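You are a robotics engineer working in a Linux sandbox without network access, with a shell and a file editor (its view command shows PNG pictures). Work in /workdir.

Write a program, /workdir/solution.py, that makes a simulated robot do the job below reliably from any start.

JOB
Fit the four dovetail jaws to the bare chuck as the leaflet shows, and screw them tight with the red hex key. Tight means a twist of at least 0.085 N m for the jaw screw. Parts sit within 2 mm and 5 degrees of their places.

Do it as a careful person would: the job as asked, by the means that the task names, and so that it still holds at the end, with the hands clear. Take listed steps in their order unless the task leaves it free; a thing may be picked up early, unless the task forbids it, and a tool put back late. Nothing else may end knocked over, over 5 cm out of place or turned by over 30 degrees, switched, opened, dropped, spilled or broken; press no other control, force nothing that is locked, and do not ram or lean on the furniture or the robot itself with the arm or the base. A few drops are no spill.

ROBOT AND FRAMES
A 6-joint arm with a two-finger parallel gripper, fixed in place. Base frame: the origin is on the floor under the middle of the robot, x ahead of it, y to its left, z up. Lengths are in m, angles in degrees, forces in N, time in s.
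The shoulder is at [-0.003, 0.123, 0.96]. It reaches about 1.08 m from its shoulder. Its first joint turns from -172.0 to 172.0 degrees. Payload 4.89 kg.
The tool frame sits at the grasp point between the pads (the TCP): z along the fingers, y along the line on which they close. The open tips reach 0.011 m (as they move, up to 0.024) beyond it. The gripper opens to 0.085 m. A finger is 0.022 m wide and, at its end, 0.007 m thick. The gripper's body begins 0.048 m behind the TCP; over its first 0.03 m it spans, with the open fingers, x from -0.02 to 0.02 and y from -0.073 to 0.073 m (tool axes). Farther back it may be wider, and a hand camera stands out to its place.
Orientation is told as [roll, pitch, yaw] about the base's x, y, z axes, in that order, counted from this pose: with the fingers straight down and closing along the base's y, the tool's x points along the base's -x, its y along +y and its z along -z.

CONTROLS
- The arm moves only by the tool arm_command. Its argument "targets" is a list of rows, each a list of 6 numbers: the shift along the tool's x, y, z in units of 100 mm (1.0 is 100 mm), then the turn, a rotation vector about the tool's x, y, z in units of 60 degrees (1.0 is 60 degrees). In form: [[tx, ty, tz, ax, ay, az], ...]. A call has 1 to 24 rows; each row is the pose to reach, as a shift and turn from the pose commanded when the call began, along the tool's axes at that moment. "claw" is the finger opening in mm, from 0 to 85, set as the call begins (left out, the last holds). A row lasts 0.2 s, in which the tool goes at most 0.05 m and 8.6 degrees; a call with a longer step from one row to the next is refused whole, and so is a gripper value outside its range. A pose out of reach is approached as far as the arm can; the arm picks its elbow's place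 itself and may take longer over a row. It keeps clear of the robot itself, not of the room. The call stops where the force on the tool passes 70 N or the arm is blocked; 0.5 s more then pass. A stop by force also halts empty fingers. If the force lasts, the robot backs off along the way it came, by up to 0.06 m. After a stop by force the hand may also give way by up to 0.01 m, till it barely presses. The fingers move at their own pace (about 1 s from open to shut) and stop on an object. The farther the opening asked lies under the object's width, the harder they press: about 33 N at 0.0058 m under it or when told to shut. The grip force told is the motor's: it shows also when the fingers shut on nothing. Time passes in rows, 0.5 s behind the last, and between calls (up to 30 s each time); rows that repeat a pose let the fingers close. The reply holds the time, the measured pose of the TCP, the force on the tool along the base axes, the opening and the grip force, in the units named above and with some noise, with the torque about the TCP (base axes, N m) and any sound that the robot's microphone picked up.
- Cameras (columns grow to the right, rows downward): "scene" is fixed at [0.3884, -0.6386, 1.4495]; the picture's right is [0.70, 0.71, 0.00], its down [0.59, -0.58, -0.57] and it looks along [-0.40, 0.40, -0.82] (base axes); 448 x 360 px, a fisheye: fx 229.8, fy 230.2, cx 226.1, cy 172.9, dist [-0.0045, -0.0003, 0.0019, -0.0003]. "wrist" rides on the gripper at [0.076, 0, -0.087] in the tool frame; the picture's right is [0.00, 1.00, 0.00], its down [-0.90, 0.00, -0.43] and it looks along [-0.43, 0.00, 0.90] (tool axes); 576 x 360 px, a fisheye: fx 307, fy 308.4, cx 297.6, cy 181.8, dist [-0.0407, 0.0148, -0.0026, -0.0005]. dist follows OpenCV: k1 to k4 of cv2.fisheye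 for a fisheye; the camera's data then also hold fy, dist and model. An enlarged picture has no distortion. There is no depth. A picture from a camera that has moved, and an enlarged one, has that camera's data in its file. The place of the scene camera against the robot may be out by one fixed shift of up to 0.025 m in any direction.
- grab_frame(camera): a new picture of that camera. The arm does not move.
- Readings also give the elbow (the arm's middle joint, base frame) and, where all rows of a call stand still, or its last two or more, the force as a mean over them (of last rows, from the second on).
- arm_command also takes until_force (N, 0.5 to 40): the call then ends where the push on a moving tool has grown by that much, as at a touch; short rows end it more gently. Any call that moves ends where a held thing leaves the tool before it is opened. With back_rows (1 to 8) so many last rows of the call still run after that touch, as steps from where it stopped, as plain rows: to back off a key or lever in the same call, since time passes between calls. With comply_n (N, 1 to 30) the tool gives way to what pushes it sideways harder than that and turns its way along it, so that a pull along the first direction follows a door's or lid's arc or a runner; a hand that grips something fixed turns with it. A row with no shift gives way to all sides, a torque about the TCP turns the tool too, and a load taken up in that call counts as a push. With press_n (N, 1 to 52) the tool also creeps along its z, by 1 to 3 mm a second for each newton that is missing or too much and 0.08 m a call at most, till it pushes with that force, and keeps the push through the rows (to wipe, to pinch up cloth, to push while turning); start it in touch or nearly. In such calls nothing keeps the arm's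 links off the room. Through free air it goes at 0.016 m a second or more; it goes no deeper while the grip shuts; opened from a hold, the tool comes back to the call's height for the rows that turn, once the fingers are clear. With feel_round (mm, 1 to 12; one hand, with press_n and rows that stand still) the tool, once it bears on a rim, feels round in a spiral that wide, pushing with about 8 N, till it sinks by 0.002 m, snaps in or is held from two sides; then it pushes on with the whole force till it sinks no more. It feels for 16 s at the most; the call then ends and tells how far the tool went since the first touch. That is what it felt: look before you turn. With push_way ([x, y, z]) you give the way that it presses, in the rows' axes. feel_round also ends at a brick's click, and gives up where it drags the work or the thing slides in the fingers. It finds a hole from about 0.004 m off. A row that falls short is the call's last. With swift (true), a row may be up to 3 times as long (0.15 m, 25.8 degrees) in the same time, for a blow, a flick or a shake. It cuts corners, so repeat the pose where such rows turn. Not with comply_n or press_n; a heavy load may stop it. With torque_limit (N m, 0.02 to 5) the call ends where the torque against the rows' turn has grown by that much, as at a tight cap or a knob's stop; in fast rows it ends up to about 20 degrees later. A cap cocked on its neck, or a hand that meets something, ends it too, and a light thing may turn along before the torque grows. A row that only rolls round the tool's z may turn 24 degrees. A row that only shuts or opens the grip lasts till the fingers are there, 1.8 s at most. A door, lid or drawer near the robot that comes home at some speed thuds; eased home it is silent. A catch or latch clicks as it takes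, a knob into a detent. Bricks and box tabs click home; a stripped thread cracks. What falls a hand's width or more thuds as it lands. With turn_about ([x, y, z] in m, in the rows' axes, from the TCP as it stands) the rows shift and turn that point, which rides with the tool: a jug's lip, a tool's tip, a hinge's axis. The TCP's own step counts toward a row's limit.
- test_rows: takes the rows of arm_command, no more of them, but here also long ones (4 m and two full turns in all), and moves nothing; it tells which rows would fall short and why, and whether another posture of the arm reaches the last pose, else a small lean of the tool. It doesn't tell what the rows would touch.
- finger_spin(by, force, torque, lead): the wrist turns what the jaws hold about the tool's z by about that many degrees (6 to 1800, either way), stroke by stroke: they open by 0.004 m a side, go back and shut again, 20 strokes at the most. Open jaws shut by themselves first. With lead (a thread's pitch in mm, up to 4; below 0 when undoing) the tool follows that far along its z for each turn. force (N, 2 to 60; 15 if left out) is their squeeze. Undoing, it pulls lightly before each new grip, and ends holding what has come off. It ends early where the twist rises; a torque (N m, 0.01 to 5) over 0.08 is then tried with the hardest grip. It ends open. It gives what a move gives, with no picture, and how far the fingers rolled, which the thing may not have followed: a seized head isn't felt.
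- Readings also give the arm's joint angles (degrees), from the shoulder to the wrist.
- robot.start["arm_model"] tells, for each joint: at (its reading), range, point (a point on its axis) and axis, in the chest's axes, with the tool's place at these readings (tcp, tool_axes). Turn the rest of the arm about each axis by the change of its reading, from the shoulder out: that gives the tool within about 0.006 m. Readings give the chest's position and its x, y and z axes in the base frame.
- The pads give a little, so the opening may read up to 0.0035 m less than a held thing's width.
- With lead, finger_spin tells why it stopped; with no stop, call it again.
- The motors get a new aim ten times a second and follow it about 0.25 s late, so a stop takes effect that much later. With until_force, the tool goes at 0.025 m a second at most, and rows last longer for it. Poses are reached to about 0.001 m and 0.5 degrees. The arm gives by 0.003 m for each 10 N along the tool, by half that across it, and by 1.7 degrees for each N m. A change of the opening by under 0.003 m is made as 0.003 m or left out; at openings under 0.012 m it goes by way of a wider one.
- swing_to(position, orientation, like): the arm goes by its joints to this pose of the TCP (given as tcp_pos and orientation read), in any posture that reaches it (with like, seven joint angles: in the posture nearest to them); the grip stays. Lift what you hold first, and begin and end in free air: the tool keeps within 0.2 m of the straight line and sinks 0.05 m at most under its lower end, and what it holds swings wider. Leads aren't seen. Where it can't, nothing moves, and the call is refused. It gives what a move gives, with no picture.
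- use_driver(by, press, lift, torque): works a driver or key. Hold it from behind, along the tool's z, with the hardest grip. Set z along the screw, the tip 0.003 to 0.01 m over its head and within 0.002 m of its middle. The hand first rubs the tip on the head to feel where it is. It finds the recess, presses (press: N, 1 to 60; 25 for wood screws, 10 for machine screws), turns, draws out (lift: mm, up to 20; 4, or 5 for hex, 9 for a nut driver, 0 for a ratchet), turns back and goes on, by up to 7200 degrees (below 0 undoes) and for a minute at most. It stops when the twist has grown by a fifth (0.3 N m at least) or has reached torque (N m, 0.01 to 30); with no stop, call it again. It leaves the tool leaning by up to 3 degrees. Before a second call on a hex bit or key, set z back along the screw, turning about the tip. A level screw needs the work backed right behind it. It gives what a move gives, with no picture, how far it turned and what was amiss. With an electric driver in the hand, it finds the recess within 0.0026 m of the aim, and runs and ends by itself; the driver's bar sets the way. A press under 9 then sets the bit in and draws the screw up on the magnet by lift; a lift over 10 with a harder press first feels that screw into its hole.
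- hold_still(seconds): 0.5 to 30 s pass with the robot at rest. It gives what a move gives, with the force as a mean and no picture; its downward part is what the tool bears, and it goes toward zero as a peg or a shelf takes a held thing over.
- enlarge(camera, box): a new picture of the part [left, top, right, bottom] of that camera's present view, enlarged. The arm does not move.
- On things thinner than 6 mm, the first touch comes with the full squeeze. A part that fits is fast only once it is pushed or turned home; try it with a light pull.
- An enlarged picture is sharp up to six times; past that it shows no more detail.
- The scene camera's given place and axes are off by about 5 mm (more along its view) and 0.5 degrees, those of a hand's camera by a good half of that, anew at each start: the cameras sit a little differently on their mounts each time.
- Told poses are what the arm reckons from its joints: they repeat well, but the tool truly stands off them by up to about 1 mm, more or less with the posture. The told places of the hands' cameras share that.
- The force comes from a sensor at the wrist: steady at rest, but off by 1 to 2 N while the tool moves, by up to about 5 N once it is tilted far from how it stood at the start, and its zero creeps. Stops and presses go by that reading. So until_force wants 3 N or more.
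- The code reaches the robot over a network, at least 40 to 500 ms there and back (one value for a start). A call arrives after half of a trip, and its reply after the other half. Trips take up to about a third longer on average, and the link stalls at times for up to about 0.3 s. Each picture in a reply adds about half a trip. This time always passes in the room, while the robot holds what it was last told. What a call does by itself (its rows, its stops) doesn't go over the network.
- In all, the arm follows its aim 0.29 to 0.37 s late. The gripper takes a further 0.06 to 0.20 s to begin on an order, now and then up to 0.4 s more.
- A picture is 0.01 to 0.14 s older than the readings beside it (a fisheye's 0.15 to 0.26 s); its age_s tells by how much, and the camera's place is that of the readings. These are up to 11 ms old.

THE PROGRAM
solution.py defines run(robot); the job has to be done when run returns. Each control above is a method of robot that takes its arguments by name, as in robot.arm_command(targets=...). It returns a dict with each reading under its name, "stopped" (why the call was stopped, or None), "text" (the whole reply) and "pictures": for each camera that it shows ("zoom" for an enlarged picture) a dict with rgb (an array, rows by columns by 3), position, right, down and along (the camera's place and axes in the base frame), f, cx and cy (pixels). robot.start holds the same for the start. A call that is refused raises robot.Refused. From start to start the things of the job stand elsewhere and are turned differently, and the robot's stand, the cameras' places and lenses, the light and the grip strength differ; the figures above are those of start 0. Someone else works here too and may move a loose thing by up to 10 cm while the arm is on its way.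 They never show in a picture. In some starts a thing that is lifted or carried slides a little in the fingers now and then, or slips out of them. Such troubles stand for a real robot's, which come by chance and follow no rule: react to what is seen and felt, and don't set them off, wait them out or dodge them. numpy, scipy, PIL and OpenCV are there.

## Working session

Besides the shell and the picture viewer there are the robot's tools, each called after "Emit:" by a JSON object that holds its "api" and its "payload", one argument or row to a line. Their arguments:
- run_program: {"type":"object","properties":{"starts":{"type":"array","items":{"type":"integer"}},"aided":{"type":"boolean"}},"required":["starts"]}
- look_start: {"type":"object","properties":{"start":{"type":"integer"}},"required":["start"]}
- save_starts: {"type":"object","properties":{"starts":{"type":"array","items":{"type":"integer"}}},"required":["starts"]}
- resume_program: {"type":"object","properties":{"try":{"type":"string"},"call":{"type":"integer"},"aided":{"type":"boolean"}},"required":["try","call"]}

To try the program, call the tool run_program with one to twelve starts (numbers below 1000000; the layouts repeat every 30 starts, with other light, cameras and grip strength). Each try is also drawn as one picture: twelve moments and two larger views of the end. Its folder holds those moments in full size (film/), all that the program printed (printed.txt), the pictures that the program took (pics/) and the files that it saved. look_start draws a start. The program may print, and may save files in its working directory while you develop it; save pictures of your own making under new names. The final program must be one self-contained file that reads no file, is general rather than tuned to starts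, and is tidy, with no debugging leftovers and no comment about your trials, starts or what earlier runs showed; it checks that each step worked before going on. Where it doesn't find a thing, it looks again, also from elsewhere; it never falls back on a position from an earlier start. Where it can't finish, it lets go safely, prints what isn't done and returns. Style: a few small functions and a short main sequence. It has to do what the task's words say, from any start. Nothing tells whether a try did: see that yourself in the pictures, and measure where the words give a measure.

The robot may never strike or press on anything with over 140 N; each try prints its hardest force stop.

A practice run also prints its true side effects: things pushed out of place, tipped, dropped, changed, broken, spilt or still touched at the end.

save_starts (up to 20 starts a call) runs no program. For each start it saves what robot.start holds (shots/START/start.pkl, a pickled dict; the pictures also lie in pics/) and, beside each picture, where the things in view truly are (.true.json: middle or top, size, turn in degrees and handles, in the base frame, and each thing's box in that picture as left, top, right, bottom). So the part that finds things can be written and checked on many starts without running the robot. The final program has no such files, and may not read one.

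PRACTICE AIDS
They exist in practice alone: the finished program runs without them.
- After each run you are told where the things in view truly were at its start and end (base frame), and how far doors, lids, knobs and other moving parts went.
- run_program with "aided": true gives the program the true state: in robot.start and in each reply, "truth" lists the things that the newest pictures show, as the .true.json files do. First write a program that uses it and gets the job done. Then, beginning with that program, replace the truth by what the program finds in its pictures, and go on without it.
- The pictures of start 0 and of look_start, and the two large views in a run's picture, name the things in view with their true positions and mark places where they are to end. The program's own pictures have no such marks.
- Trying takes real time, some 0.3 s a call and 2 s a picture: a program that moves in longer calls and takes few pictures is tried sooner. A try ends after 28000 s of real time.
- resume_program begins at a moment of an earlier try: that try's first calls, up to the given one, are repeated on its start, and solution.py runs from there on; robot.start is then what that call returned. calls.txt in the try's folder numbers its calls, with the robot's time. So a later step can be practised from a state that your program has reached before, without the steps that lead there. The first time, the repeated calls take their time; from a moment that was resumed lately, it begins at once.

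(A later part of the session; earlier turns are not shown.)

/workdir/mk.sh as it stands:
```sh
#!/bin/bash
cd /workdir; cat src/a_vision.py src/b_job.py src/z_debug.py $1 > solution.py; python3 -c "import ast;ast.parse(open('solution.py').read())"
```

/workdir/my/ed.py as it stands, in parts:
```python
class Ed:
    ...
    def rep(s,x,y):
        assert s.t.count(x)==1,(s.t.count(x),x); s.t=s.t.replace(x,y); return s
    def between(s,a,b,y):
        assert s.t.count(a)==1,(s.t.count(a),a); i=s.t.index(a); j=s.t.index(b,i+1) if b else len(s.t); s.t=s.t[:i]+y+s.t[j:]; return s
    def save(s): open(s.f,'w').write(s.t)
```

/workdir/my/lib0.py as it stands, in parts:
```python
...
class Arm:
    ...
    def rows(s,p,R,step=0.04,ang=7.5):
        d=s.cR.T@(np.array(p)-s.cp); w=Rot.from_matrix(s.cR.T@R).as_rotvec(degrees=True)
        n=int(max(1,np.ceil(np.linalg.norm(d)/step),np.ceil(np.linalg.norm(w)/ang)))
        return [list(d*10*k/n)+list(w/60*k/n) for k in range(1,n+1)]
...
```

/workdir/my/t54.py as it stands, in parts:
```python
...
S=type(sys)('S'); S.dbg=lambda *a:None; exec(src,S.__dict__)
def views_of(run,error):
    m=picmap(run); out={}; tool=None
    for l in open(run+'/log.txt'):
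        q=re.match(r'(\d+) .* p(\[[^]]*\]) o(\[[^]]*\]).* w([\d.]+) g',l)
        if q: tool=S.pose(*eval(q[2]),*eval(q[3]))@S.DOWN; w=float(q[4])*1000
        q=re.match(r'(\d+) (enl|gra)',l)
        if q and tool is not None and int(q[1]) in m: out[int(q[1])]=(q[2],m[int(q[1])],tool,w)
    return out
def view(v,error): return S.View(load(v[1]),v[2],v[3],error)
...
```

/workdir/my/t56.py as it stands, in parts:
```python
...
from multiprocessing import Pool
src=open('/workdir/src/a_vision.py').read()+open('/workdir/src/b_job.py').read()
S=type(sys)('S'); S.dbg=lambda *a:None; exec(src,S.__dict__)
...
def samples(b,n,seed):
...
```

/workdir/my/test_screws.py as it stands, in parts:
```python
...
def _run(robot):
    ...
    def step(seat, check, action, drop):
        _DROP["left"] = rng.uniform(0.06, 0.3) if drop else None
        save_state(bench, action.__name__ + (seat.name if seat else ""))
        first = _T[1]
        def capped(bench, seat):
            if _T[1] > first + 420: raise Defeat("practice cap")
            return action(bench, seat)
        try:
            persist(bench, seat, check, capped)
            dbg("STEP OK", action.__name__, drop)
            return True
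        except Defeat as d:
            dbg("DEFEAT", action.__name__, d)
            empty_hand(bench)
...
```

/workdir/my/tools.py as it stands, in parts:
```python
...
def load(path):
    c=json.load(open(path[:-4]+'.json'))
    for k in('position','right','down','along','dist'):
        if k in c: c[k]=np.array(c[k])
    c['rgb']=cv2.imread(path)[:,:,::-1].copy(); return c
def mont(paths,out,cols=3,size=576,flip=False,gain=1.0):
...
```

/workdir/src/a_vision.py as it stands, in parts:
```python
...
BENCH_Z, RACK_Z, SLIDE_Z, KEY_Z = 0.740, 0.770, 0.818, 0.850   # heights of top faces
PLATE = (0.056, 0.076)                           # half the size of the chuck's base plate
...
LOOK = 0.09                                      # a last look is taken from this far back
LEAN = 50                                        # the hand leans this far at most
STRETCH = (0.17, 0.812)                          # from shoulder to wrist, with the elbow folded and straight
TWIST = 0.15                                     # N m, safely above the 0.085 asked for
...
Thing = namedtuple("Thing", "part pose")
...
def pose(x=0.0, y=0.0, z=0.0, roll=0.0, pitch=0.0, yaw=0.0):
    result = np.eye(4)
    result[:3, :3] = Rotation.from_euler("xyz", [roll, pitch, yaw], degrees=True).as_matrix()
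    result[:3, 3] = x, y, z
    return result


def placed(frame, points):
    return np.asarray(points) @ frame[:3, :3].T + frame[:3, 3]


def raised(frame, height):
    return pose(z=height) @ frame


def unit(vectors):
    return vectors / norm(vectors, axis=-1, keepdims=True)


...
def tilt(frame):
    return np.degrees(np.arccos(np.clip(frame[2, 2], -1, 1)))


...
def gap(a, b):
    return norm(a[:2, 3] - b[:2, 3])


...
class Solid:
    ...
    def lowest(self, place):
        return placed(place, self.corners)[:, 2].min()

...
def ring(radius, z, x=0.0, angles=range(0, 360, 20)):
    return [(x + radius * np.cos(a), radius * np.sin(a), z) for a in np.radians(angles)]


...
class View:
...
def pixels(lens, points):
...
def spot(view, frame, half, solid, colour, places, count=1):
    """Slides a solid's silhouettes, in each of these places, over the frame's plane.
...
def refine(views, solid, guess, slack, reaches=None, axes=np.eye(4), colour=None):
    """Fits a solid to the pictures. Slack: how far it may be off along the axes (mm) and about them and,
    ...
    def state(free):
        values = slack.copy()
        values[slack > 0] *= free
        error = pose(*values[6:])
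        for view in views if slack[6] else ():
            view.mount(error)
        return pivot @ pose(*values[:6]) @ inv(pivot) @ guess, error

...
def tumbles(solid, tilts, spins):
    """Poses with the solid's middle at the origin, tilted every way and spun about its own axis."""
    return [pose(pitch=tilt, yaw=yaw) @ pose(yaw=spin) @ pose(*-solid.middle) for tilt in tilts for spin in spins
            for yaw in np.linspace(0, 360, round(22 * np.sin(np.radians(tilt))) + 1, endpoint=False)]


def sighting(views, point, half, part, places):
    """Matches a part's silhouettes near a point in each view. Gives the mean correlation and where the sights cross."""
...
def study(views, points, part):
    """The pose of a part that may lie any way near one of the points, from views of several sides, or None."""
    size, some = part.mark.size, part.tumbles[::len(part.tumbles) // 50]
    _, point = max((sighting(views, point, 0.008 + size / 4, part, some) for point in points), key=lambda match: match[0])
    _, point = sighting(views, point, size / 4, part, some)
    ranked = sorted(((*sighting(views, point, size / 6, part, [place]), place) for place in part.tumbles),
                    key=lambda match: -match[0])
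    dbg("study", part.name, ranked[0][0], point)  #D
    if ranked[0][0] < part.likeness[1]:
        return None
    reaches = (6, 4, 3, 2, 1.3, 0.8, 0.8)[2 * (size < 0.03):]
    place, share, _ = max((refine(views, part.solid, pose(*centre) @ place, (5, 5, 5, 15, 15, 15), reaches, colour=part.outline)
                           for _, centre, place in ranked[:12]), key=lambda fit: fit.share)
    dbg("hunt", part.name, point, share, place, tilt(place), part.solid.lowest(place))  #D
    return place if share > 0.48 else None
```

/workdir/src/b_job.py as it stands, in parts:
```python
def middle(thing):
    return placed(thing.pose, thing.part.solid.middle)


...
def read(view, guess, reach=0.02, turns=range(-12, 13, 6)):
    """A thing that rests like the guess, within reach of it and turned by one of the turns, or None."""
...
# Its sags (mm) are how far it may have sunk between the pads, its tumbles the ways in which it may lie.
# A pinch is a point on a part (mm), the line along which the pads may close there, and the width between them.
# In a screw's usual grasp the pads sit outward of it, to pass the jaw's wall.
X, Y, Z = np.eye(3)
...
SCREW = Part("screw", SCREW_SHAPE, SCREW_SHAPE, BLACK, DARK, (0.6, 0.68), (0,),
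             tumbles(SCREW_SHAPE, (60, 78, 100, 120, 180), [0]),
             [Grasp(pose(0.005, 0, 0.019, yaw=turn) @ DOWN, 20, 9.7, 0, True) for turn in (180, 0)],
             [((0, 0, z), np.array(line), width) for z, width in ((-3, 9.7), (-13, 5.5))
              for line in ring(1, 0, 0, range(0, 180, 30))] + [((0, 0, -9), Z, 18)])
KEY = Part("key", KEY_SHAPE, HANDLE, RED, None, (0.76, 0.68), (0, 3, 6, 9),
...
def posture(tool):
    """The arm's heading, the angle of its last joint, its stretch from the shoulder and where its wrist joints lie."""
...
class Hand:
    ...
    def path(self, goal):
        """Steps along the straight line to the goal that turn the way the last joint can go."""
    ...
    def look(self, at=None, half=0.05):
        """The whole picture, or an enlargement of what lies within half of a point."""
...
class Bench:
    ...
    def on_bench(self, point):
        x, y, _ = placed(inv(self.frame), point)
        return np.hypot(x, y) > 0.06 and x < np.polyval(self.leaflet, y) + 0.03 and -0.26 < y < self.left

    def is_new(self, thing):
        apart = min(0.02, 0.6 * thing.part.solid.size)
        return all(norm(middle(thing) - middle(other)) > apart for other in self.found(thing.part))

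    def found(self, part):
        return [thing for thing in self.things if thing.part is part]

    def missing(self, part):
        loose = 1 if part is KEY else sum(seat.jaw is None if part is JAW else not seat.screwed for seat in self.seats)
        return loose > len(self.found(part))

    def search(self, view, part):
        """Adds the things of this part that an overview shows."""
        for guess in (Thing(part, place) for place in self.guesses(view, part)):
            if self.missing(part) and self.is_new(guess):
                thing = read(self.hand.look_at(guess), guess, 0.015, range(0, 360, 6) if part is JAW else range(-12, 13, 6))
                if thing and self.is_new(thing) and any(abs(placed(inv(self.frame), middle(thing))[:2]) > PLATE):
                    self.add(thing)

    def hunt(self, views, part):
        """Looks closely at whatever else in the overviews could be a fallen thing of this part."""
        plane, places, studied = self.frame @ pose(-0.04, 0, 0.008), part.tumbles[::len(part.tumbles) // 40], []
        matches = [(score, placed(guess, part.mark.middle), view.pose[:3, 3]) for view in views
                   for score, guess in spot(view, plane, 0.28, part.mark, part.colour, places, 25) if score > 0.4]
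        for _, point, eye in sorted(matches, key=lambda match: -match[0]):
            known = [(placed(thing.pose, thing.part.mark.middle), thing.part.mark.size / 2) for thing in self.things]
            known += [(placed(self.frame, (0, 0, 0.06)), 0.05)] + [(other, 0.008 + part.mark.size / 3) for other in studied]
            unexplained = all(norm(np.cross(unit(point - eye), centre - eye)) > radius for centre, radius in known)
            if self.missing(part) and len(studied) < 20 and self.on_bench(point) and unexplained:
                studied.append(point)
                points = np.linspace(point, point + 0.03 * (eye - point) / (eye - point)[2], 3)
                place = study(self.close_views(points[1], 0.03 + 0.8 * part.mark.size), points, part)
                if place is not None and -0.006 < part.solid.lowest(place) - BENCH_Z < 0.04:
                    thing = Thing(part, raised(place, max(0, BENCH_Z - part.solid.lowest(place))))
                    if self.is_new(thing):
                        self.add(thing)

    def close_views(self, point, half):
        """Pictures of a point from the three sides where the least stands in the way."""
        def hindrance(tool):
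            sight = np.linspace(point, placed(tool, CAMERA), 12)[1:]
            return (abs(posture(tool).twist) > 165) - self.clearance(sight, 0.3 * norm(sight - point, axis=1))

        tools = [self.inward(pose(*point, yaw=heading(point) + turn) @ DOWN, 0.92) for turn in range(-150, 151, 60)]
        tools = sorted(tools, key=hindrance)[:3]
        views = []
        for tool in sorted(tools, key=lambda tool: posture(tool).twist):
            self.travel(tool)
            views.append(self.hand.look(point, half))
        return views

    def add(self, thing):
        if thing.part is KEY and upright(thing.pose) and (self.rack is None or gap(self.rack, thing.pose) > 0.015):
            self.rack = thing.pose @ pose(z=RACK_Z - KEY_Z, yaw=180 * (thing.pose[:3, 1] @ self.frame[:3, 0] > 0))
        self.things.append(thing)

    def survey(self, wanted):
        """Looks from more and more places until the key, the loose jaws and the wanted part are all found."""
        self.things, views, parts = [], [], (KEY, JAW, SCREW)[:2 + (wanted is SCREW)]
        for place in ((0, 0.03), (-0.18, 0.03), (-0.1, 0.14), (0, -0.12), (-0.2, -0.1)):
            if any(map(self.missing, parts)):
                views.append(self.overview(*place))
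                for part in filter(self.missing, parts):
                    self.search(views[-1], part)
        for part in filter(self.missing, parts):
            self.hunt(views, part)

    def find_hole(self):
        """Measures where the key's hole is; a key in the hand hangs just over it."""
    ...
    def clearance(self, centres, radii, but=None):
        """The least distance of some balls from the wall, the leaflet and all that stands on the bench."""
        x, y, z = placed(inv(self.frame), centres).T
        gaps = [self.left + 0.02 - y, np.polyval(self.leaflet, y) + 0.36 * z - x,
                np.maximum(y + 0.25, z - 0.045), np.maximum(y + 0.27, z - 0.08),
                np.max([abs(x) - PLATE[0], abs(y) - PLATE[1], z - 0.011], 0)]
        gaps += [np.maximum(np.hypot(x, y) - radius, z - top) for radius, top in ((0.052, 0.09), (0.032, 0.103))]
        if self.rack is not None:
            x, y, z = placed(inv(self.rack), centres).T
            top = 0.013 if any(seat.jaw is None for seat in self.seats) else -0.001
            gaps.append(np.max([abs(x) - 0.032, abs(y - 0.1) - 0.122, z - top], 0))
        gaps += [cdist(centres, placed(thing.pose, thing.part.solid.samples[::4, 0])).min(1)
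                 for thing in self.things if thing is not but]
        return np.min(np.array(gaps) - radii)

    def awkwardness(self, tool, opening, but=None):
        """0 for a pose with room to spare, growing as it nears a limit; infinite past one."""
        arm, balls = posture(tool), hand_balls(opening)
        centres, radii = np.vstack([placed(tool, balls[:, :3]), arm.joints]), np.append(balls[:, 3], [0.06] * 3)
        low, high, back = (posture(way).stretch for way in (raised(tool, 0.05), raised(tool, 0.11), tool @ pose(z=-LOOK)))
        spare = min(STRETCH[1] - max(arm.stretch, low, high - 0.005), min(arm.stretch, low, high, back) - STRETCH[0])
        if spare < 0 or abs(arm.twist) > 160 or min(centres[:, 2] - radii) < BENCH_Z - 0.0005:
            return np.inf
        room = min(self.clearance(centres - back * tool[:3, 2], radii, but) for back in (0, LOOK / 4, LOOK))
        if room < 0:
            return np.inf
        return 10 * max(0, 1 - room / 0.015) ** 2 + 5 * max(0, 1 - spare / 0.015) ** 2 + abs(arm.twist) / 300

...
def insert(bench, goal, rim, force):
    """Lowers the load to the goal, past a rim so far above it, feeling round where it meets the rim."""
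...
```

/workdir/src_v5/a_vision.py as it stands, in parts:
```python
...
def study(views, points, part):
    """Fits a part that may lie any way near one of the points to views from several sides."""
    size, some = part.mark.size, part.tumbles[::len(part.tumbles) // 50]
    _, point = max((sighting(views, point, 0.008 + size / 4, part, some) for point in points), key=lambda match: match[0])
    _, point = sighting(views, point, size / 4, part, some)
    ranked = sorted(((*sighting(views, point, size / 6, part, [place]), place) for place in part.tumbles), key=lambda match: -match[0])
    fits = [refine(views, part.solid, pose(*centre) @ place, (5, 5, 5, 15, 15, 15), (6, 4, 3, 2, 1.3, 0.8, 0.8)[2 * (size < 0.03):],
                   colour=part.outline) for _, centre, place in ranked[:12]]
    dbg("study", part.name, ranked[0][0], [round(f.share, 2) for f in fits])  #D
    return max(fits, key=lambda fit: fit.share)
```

```bash
cd /workdir && cat > my/t57.py <<'E'
import sys,re,pickle,numpy as np
sys.path.insert(0,'/workdir/my')
from t54 import *
cases=[('58',(0.689,0.126,0.752),257),('58',(0.756,0.09,0.744),427),('53',(0.646,0.036,0.752),315),('50',(0.679,0.219,0.817),337)]
ims=[]
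for s,true,first in cases:
    run='runs/034_start'+s; true=np.array(true)
    st=list(pickle.load(open(run+'/state.pkl','rb')).values())[-1]; V=views_of(run,st['error'])
    near=[(int(m[1]),m[2]) for m in re.finditer(r'## (\d+) t\d+ study screw ([\d.]+) \(([^)]*)\)',open(run+'/log.txt').read()) if int(m[1])>first and np.linalg.norm(np.array(m[3].split(),float)-true)<0.025]
    over=[k for k,v in V.items() if v[0]=='gra' and k>first+3][:5]; r=[]
    part=S.SCREW
    for k in over:
        vw=view(V[k],st['error'])
        ms=S.spot(vw,st['frame']@S.pose(-0.04,0,0.008),0.28,part.mark,part.colour,part.tumbles[::len(part.tumbles)//40],100)
        d=[np.linalg.norm(S.placed(g,part.mark.middle)-true) for _,g in ms]; i=int(np.argmin(d)); r.append((i,round(float(ms[i][0]),2),round(d[i]*1000)))
        u,v=S.pixels(vw.lens,S.placed(S.inv(vw.pose),true))
        if len(r) in (1,2,4): ims.append(cv2.getRectSubPix(cv2.imread(V[k][1]),(70,70),(float(u),float(v))))
    print(s,true,'studies',near,'overview',r)
    ks=[k for k in sorted(V) if near and near[0][0]-9<k<=near[0][0] and V[k][0]=='enl'][-3:]
    ims+=[cv2.imread(V[k][1]) for k in ks]+[np.zeros((70,70,3),np.uint8)]*(3-len(ks))
mont(ims,'my/v.png',cols=6,size=230,gain=1.6)
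E
python3 my/t57.py
```

```text
58 [0.689 0.126 0.752] studies [(316, '0.602'), (662, '0.598')] overview [(11, 0.62, 7), (44, 0.5, 7), (73, 0.49, 7), (19, 0.57, 4), (44, 0.46, 5)]
58 [0.756 0.09  0.744] studies [(468, '0.488'), (557, '0.525'), (655, '0.519')] overview [(14, 0.6, 5), (6, 0.65, 6), (0, 0.77, 13), (15, 0.6, 4), (53, 0.45, 6)]
53 [0.646 0.036 0.752] studies [] overview [(76, 0.48, 9), (29, 0.56, 6), (77, 0.44, 10), (33, 0.55, 5), (28, 0.53, 4)]
50 [0.679 0.219 0.817] studies [] overview [(80, 0.5, 72), (38, 0.53, 70), (65, 0.52, 70), (29, 0.54, 70), (6, 0.62, 73)]
```

View /workdir/my/v.png

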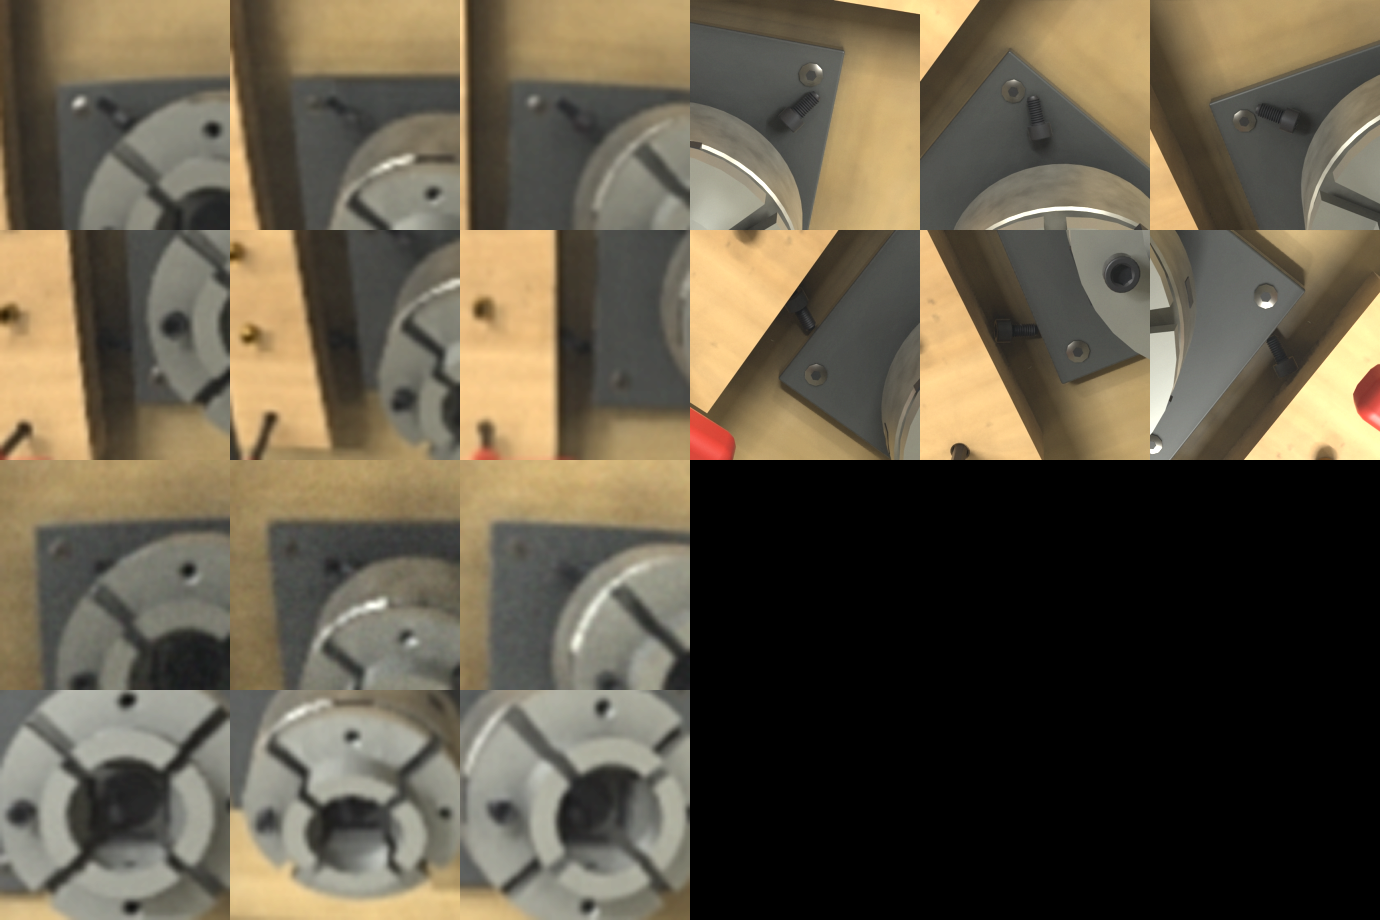

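```bash
cd /workdir && cat > my/t58.py <<'E'
import os; os.environ['OMP_NUM_THREADS']=os.environ['OPENBLAS_NUM_THREADS']='1'
import sys,re,glob,pickle,numpy as np
sys.path.insert(0,'/workdir/my')
from t54 import *
from multiprocessing import Pool
cv2.setNumThreads(1)
def cases():
    out=[]
    for run in sorted(glob.glob('runs/034*')):
        st=list(pickle.load(open(run+'/state.pkl','rb')).values())[-1]; V=views_of(run,st['error']); L=open(run+'/log.txt').read().split('\n')
        truth={int(l.split()[0]):[np.array(eval(x)) for x in re.findall(r'screw (\[[^]]*\])',l)] for l in L if re.match(r'\d+ enl',l)}
        seen=[]
        for l in L:
            m=re.match(r'## (\d+) t\d+ study screw ([\d.]+) \(([^)]*)\)',l)
            if m:
                n,c,p=int(m[1]),float(m[2]),np.array(m[3].split(),float)
                ks=[k for k in sorted(V) if k<=n and V[k][0]=='enl'][-3:]
                tr=[t for k in ks for t in truth[k]]; d=min([np.linalg.norm(t-p) for t in tr],default=1)
                if any(np.linalg.norm(p-q)<0.006 for q in seen): continue
                if d<0.02 or c>0.55: seen.append(p); out.append((run,n,c,p,[V[k] for k in ks],st['error'],tr,st['frame']))
    return out
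def job(c):
    run,n,corr,point,vs,err,tr,frame=c; views=[view(v,err) for v in vs]; part=S.SCREW; size=part.mark.size
    ranked=sorted(((*S.sighting(views,point,size/6,part,[pl]),pl) for pl in part.tumbles),key=lambda m:-m[0])
    fits=[S.refine(views,part.solid,S.pose(*ce)@pl,(5,5,5,15,15,15),(3,2,1.3,0.8,0.8),colour=part.outline) for _,ce,pl in ranked[:12]]
    res=[]
    for f in fits:
        ce=S.placed(f.pose,part.mark.middle); rel=S.pose(*-ce)@f.pose
        sc=[[S.spot(v,S.pose(*ce),0.0002,part.mark,col,[rel])[0][0] for v in views] for col in (S.BLACK,S.DARK)]
        res.append((f.share,sc,ce,S.tilt(f.pose),part.solid.lowest(f.pose),min([np.linalg.norm(t-ce) for t in tr],default=1)))
    return run,n,corr,res,frame
if __name__=='__main__':
    C=cases(); print(len(C),flush=True)
    with Pool(2) as p: pickle.dump(p.map(job,C),open('my/t58.pkl','wb'))
E
time python3 my/t58.py; cat > my/t59.py <<'E'
import pickle,numpy as np
R=pickle.load(open('my/t58.pkl','rb')); rows=[]
for run,n,corr,res,frame in R:
    sh,sc,ce,t,low,d=max(res,key=lambda r:r[0]); sc=np.array(sc)
    rows.append((d<0.007,round(sc[0].mean(),2),round(sc[0].min(),2),round(sc[1].mean(),2),corr,round(sh,2),run[-2:],n,np.round((ce-frame[:3,3])*1000).astype(int).tolist(),round(t),round(low,3)))
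print('true',sum(r[0] for r in rows),'false',sum(not r[0] for r in rows))
f=lambda r:' '.join(str(x) for x in r[1:])
print('\n'.join(f(r) for r in sorted([r for r in rows if r[0]],key=lambda r:r[1])[:12])); print()
print('\n'.join(f(r) for r in sorted([r for r in rows if not r[0]],key=lambda r:-r[1])[:18]))
E
python3 my/t59.py
```

```text
109
true 25 false 84
0.38 0.19 0.26 0.525 0.48 58 557 [26, -83, 5] 82 0.741
0.43 0.35 0.42 0.602 0.61 58 316 [-41, -47, 10] 92 0.745
0.53 0.42 0.37 0.488 0.46 58 468 [26, -83, 7] 109 0.74
0.61 0.5 0.52 0.69 0.57 55 211 [-3, -207, 2] 174 0.732
0.65 0.43 0.54 0.749 0.6 57 280 [17, -114, 2] 73 0.737
0.68 0.66 0.53 0.714 0.68 56 514 [-49, -81, 4] 71 0.739
0.69 0.67 0.5 0.707 0.55 50 291 [13, -102, 3] 66 0.737
0.72 0.66 0.61 0.77 0.71 52 1044 [-45, -84, 3] 77 0.738
0.79 0.77 0.65 0.804 0.81 54 665 [-149, -195, 33] 78 0.769
0.79 0.75 0.63 0.835 0.89 57 372 [-121, -64, 3] 78 0.738
0.8 0.78 0.53 0.792 0.66 56 1055 [-130, -255, 3] 71 0.737
0.82 0.77 0.67 0.849 0.67 52 369 [-197, 119, 3] 76 0.738

0.87 0.86 0.78 0.872 0.84 52 792 [6, -123, 8] 177 0.739
0.86 0.85 0.77 0.836 0.64 55 484 [-73, -22, 18] 176 0.749
0.71 0.69 0.62 0.708 0.6 51 979 [124, -175, 43] 178 0.774
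0.7 0.68 0.66 0.716 0.43 53 433 [107, -154, 41] 180 0.772
0.68 0.65 0.63 0.704 0.51 55 232 [48, -157, 42] 179 0.773
0.68 0.61 0.63 0.699 0.51 56 247 [76, -189, 41] 179 0.772
0.67 0.66 0.61 0.697 0.53 50 408 [67, -148, 41] 179 0.772
0.64 0.63 0.62 0.659 0.5 51 1077 [-67, -108, 13] 83 0.748
0.63 0.6 0.59 0.64 0.52 56 307 [-227, 119, 8] 83 0.744
0.6 0.54 0.36 0.645 0.35 50 499 [67, 186, 6] 117 0.738
0.59 0.54 0.56 0.607 0.4 51 322 [-138, -268, 12] 116 0.744
0.59 0.56 0.58 0.601 0.39 51 391 [199, -109, 27] 90 0.763
0.59 0.47 0.51 0.609 0.47 55 665 [-228, 121, 7] 93 0.741
0.59 0.57 0.59 0.65 0.46 56 351 [-217, 273, -9] 105 0.724
0.59 0.59 0.59 0.607 0.36 56 559 [206, -98, 25] 94 0.759
0.58 0.54 0.55 0.631 0.49 53 348 [-216, 274, -10] 78 0.725
0.58 0.56 0.56 0.611 0.56 53 570 [-211, 267, 1] 97 0.735
0.58 0.57 0.58 0.589 0.48 53 693 [-155, 268, -2] 91 0.733
real	3m5.940s
user	5m51.937s
sys	0m1.066s
```

```bash
cd /workdir && python3 - <<'E'
import sys
sys.path.insert(0,'my')
from ed import Ed
a=Ed('a_vision.py')
a.rep('''    """The pose of a part that may lie any way near one of the points, from views of several sides, or None."""''',
      '''    """Fits a part that may lie any way near one of the points to views from several sides.
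    Gives the best correlation of its silhouettes, its pose and the share of its edges that were found."""''')
a.between('''    dbg("study", part.name, ranked[0][0], point)  #D''',None,'''    reaches = (6, 4, 3, 2, 1.3, 0.8, 0.8)[2 * (size < 0.03):]
    place, share, _ = max((refine(views, part.solid, pose(*centre) @ place, (5, 5, 5, 15, 15, 15), reaches, colour=part.outline)
                           for _, centre, place in ranked[:12]), key=lambda fit: fit.share)
    dbg("study", part.name, ranked[0][0], point, share, place, tilt(place), part.solid.lowest(place))  #D
    return ranked[0][0], place, share

''')
a.rep("STRETCH = (0.17, 0.812) ","STRETCH = (0.18, 0.812) ")
a.save()
b=Ed('b_job.py')
b.between('''    def hunt(self, views, part):''','''    def close_views''','''    def leads(self, views, part):
        """Where the overviews show something like a fallen thing of this part that no known thing explains, best first.
        Each lead is a few points on the line of sight."""
        plane, places = self.frame @ pose(-0.04, 0, 0.008), part.tumbles[::len(part.tumbles) // 40]
        matches = [(score, placed(guess, part.mark.middle), view.pose[:3, 3]) for view in views
                   for score, guess in spot(view, plane, 0.28, part.mark, part.colour, places, 25) if score > 0.4]
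        explained = [(placed(self.frame, (0, 0, 0.06)), 0.045)]
        for _, point, eye in sorted(matches, key=lambda match: -match[0]):
            known = explained + [(placed(thing.pose, thing.part.mark.middle), thing.part.mark.size / 2) for thing in self.things]
            if self.on_bench(point) and all(norm(np.cross(unit(point - eye), centre - eye)) > radius for centre, radius in known):
                explained.append((point, 0.008 + part.mark.size / 3))
                yield np.linspace(point, point + 0.03 * (eye - point) / (eye - point)[2], 3)

    def hunt(self, views, part):
        """Looks closely at each lead. A doubtful find counts only if there is no better and no grasp has failed on it."""
        doubtful = []
        for points in itertools.islice(self.leads(views, part), 20):
            likeness, place, share = study(self.close_views(points[1], 0.03 + 0.8 * part.mark.size), points, part)
            height = part.solid.lowest(place) - BENCH_Z
            thing = Thing(part, raised(place, max(0, -height)))
            if share > 0.48 and -0.006 < height < 0.04 and self.is_new(thing):
                if likeness > part.likeness[1]:
                    dbg("hunt", part.name)  #D
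                    self.add(thing)
                elif min(likeness, share) > 0.55 and all(gap(place, failed) > 0.03 for failed in self.failed_grasps):
                    doubtful.append((likeness + share, thing))
            if not self.missing(part):
                return
        if doubtful:
            dbg("hunt", "doubtful", max(doubtful, key=lambda find: find[0])[1].pose)  #D
            self.add(max(doubtful, key=lambda find: find[0])[1])

''')
b.between('''    def is_new(self, thing):''','''    def found''','''    def is_new(self, thing):
        """Whether it is neither a known thing nor a piece of one."""
        apart = min(0.02, 0.6 * thing.part.solid.size)
        return all(norm(middle(thing) - middle(other)) > apart if other.part is thing.part else
                   cdist([middle(thing)], placed(other.pose, other.part.solid.samples[:, 0])).min() > 0.0045
                   for other in self.things)

''')
b.rep("return np.hypot(x, y) > 0.06 and x <","return np.hypot(x, y) > 0.05 and x <")
b.rep("abs(y) - PLATE[1], z - 0.011], 0)]","abs(y) - PLATE[1], z - 0.0075], 0)]")
b.rep('''        low, high, back = (posture(way).stretch for way in (raised(tool, 0.05), raised(tool, 0.11), tool @ pose(z=-LOOK)))
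        spare = min(STRETCH[1] - max(arm.stretch, low, high - 0.005), min(arm.stretch, low, high, back) - STRETCH[0])
''','''        ways = tool, raised(tool, 0.05), raised(tool, 0.11), raised(tool @ pose(z=-LOOK), 0.02)
        stretches = np.array([posture(way).stretch for way in ways])
        spare = min(STRETCH[1] - max(stretches - (0, 0, 0.005, 0.005)), min(stretches) - STRETCH[0])
''')
b.rep('''                    self.search(views[-1], part)
        for part in filter(self.missing, parts):
''','''                    self.search(views[-1], part)
                if wanted is SCREW and self.missing(SCREW):
                    views.append(self.hand.look(self.frame[:3, 3], 0.11))
        for part in filter(self.missing, parts):
''')
b.rep('''              for line in ring(1, 0, 0, range(0, 180, 30))] + [((0, 0, -9), Z, 18)])''','''              for line in ring(1, 0, 0, range(0, 180, 30))] + [((0, 0, -9), Z, 18)] +
             [((0, 0, -8), np.array(line), width) for slant, width in ((30, 19), (60, 15))
              for line in ring(np.sin(np.radians(slant)), np.cos(np.radians(slant)), 0, range(0, 360, 45))])''')
b.save()
E
sed -i 's/^VARIANTS=.*/VARIANTS=[lambda b,p:can(b,S.SCREW,p)]/' my/t56.py; python3 my/t56.py; grep -n "def survey" -A14 src/b_job.py; grep -n "def pinch_grasps" -A16 src/b_job.py
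```

```text
[0.83571429] 42.67805886268616
[[57, -99], [-39, -53], [-17, -60], [120, -156], [-63, -32], [26, -88], [36, -43], [18, -61], [-17, -69], [-17, -55], [-7, -57], [39, -89], [47, -98], [35, -188], [-67, -86], [6, -85], [-57, -87], [7, -85], [45, -82], [-67, -64], [-66, -59], [-64, -32], [-39, -51]]
405:    def survey(self, wanted):
406-        """Looks from more and more places until the key, the loose jaws and the wanted part are all found."""
407-        self.things, views, parts = [], [], (KEY, JAW, SCREW)[:2 + (wanted is SCREW)]
408-        for place in ((0, 0.03), (-0.18, 0.03), (-0.1, 0.14), (0, -0.12), (-0.2, -0.1)):
409-            if any(map(self.missing, parts)):
410-                views.append(self.overview(*place))
411-                for part in filter(self.missing, parts):
412-                    self.search(views[-1], part)
413-                if wanted is SCREW and self.missing(SCREW):
414-                    views.append(self.hand.look(self.frame[:3, 3], 0.11))
415-        for part in filter(self.missing, parts):
416-            self.hunt(views, part)
417-
418-    def find_hole(self):
419-        """Measures where the key's hole is; a key in the hand hangs just over it."""
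54:def pinch_grasps(thing):
55-    """Grasps for a thing that has fallen over or is hard to reach, each with the pose that the level pads give it."""
56-    for point, line, width in thing.part.pinches:
57-        line = thing.pose[:3, :3] @ line
58-        frame = pose(*placed(thing.pose, np.array(point) * MM), yaw=heading(line))
59-        place = frame @ pose(pitch=np.degrees(np.arcsin(0.999 * line[2]))) @ inv(frame) @ thing.pose
60-        for turn, lean, offset, depth in itertools.product((90, -90), range(-LEAN, LEAN + 1, 10), (-9, -6, 0, 6, 9), (3.5, 6)):
61-            tips = inv(place) @ frame @ pose(yaw=turn) @ DOWN @ pose(pitch=lean) @ pose(offset * MM, 0, depth * MM)
62-            x, y, z = placed(inv(tips), thing.part.solid.samples[:, 0]).T / MM
63-            in_the_way = (abs(x) < 12) & (abs(y) > width / 2 + 1.5) & (z < 1) | (x > -40) & (z < -65)
64-            if abs(line[2]) < 0.5 and not in_the_way.any():
65-                slant = tilt(tips @ DOWN)
66-                cost = slant / 10 + 4 * (slant > LEAN) + (lean / 30) ** 2 + abs(offset) / 6 - depth / 2 + 3 * abs(line[2]) + 15
67-                yield place, Grasp(tips @ pose(z=-fingertip(width) * MM), min(85, width + 12), width, cost, False)
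68-
69-
70-def grasps(thing):
```

```bash
cd /workdir && python3 - <<'E'
import sys
sys.path.insert(0,'my')
from ed import Ed
b=Ed('b_job.py')
b.rep("explained = [(placed(self.frame, (0, 0, 0.06)), 0.045)]","explained = [(placed(self.frame, (0, 0, 0.06)), 0.05)]")
b.rep('''        line = thing.pose[:3, :3] @ line
''','''        risk, line = 27 if 0 < abs(line[2]) < 1 else 15, thing.pose[:3, :3] @ line
''')
b.rep("+ 3 * abs(line[2]) + 15\n","+ 3 * abs(line[2]) + risk\n")
b.rep('''# A pinch is a point on a part (mm), the line along which the pads may close there, and the width between them.
''','''# A pinch is a point on a part (mm), the line along which the pads may close there, and the width between them;
# slanted lines are a last choice for cramped places.
''')
b.save()
E
sed -i 's/rng.uniform(0.06, 0.3) if drop/rng.uniform(0.15, 0.28) if drop/' my/test_screws.py; ./mk.sh my/test_screws.py
```

```text
(no output)
```

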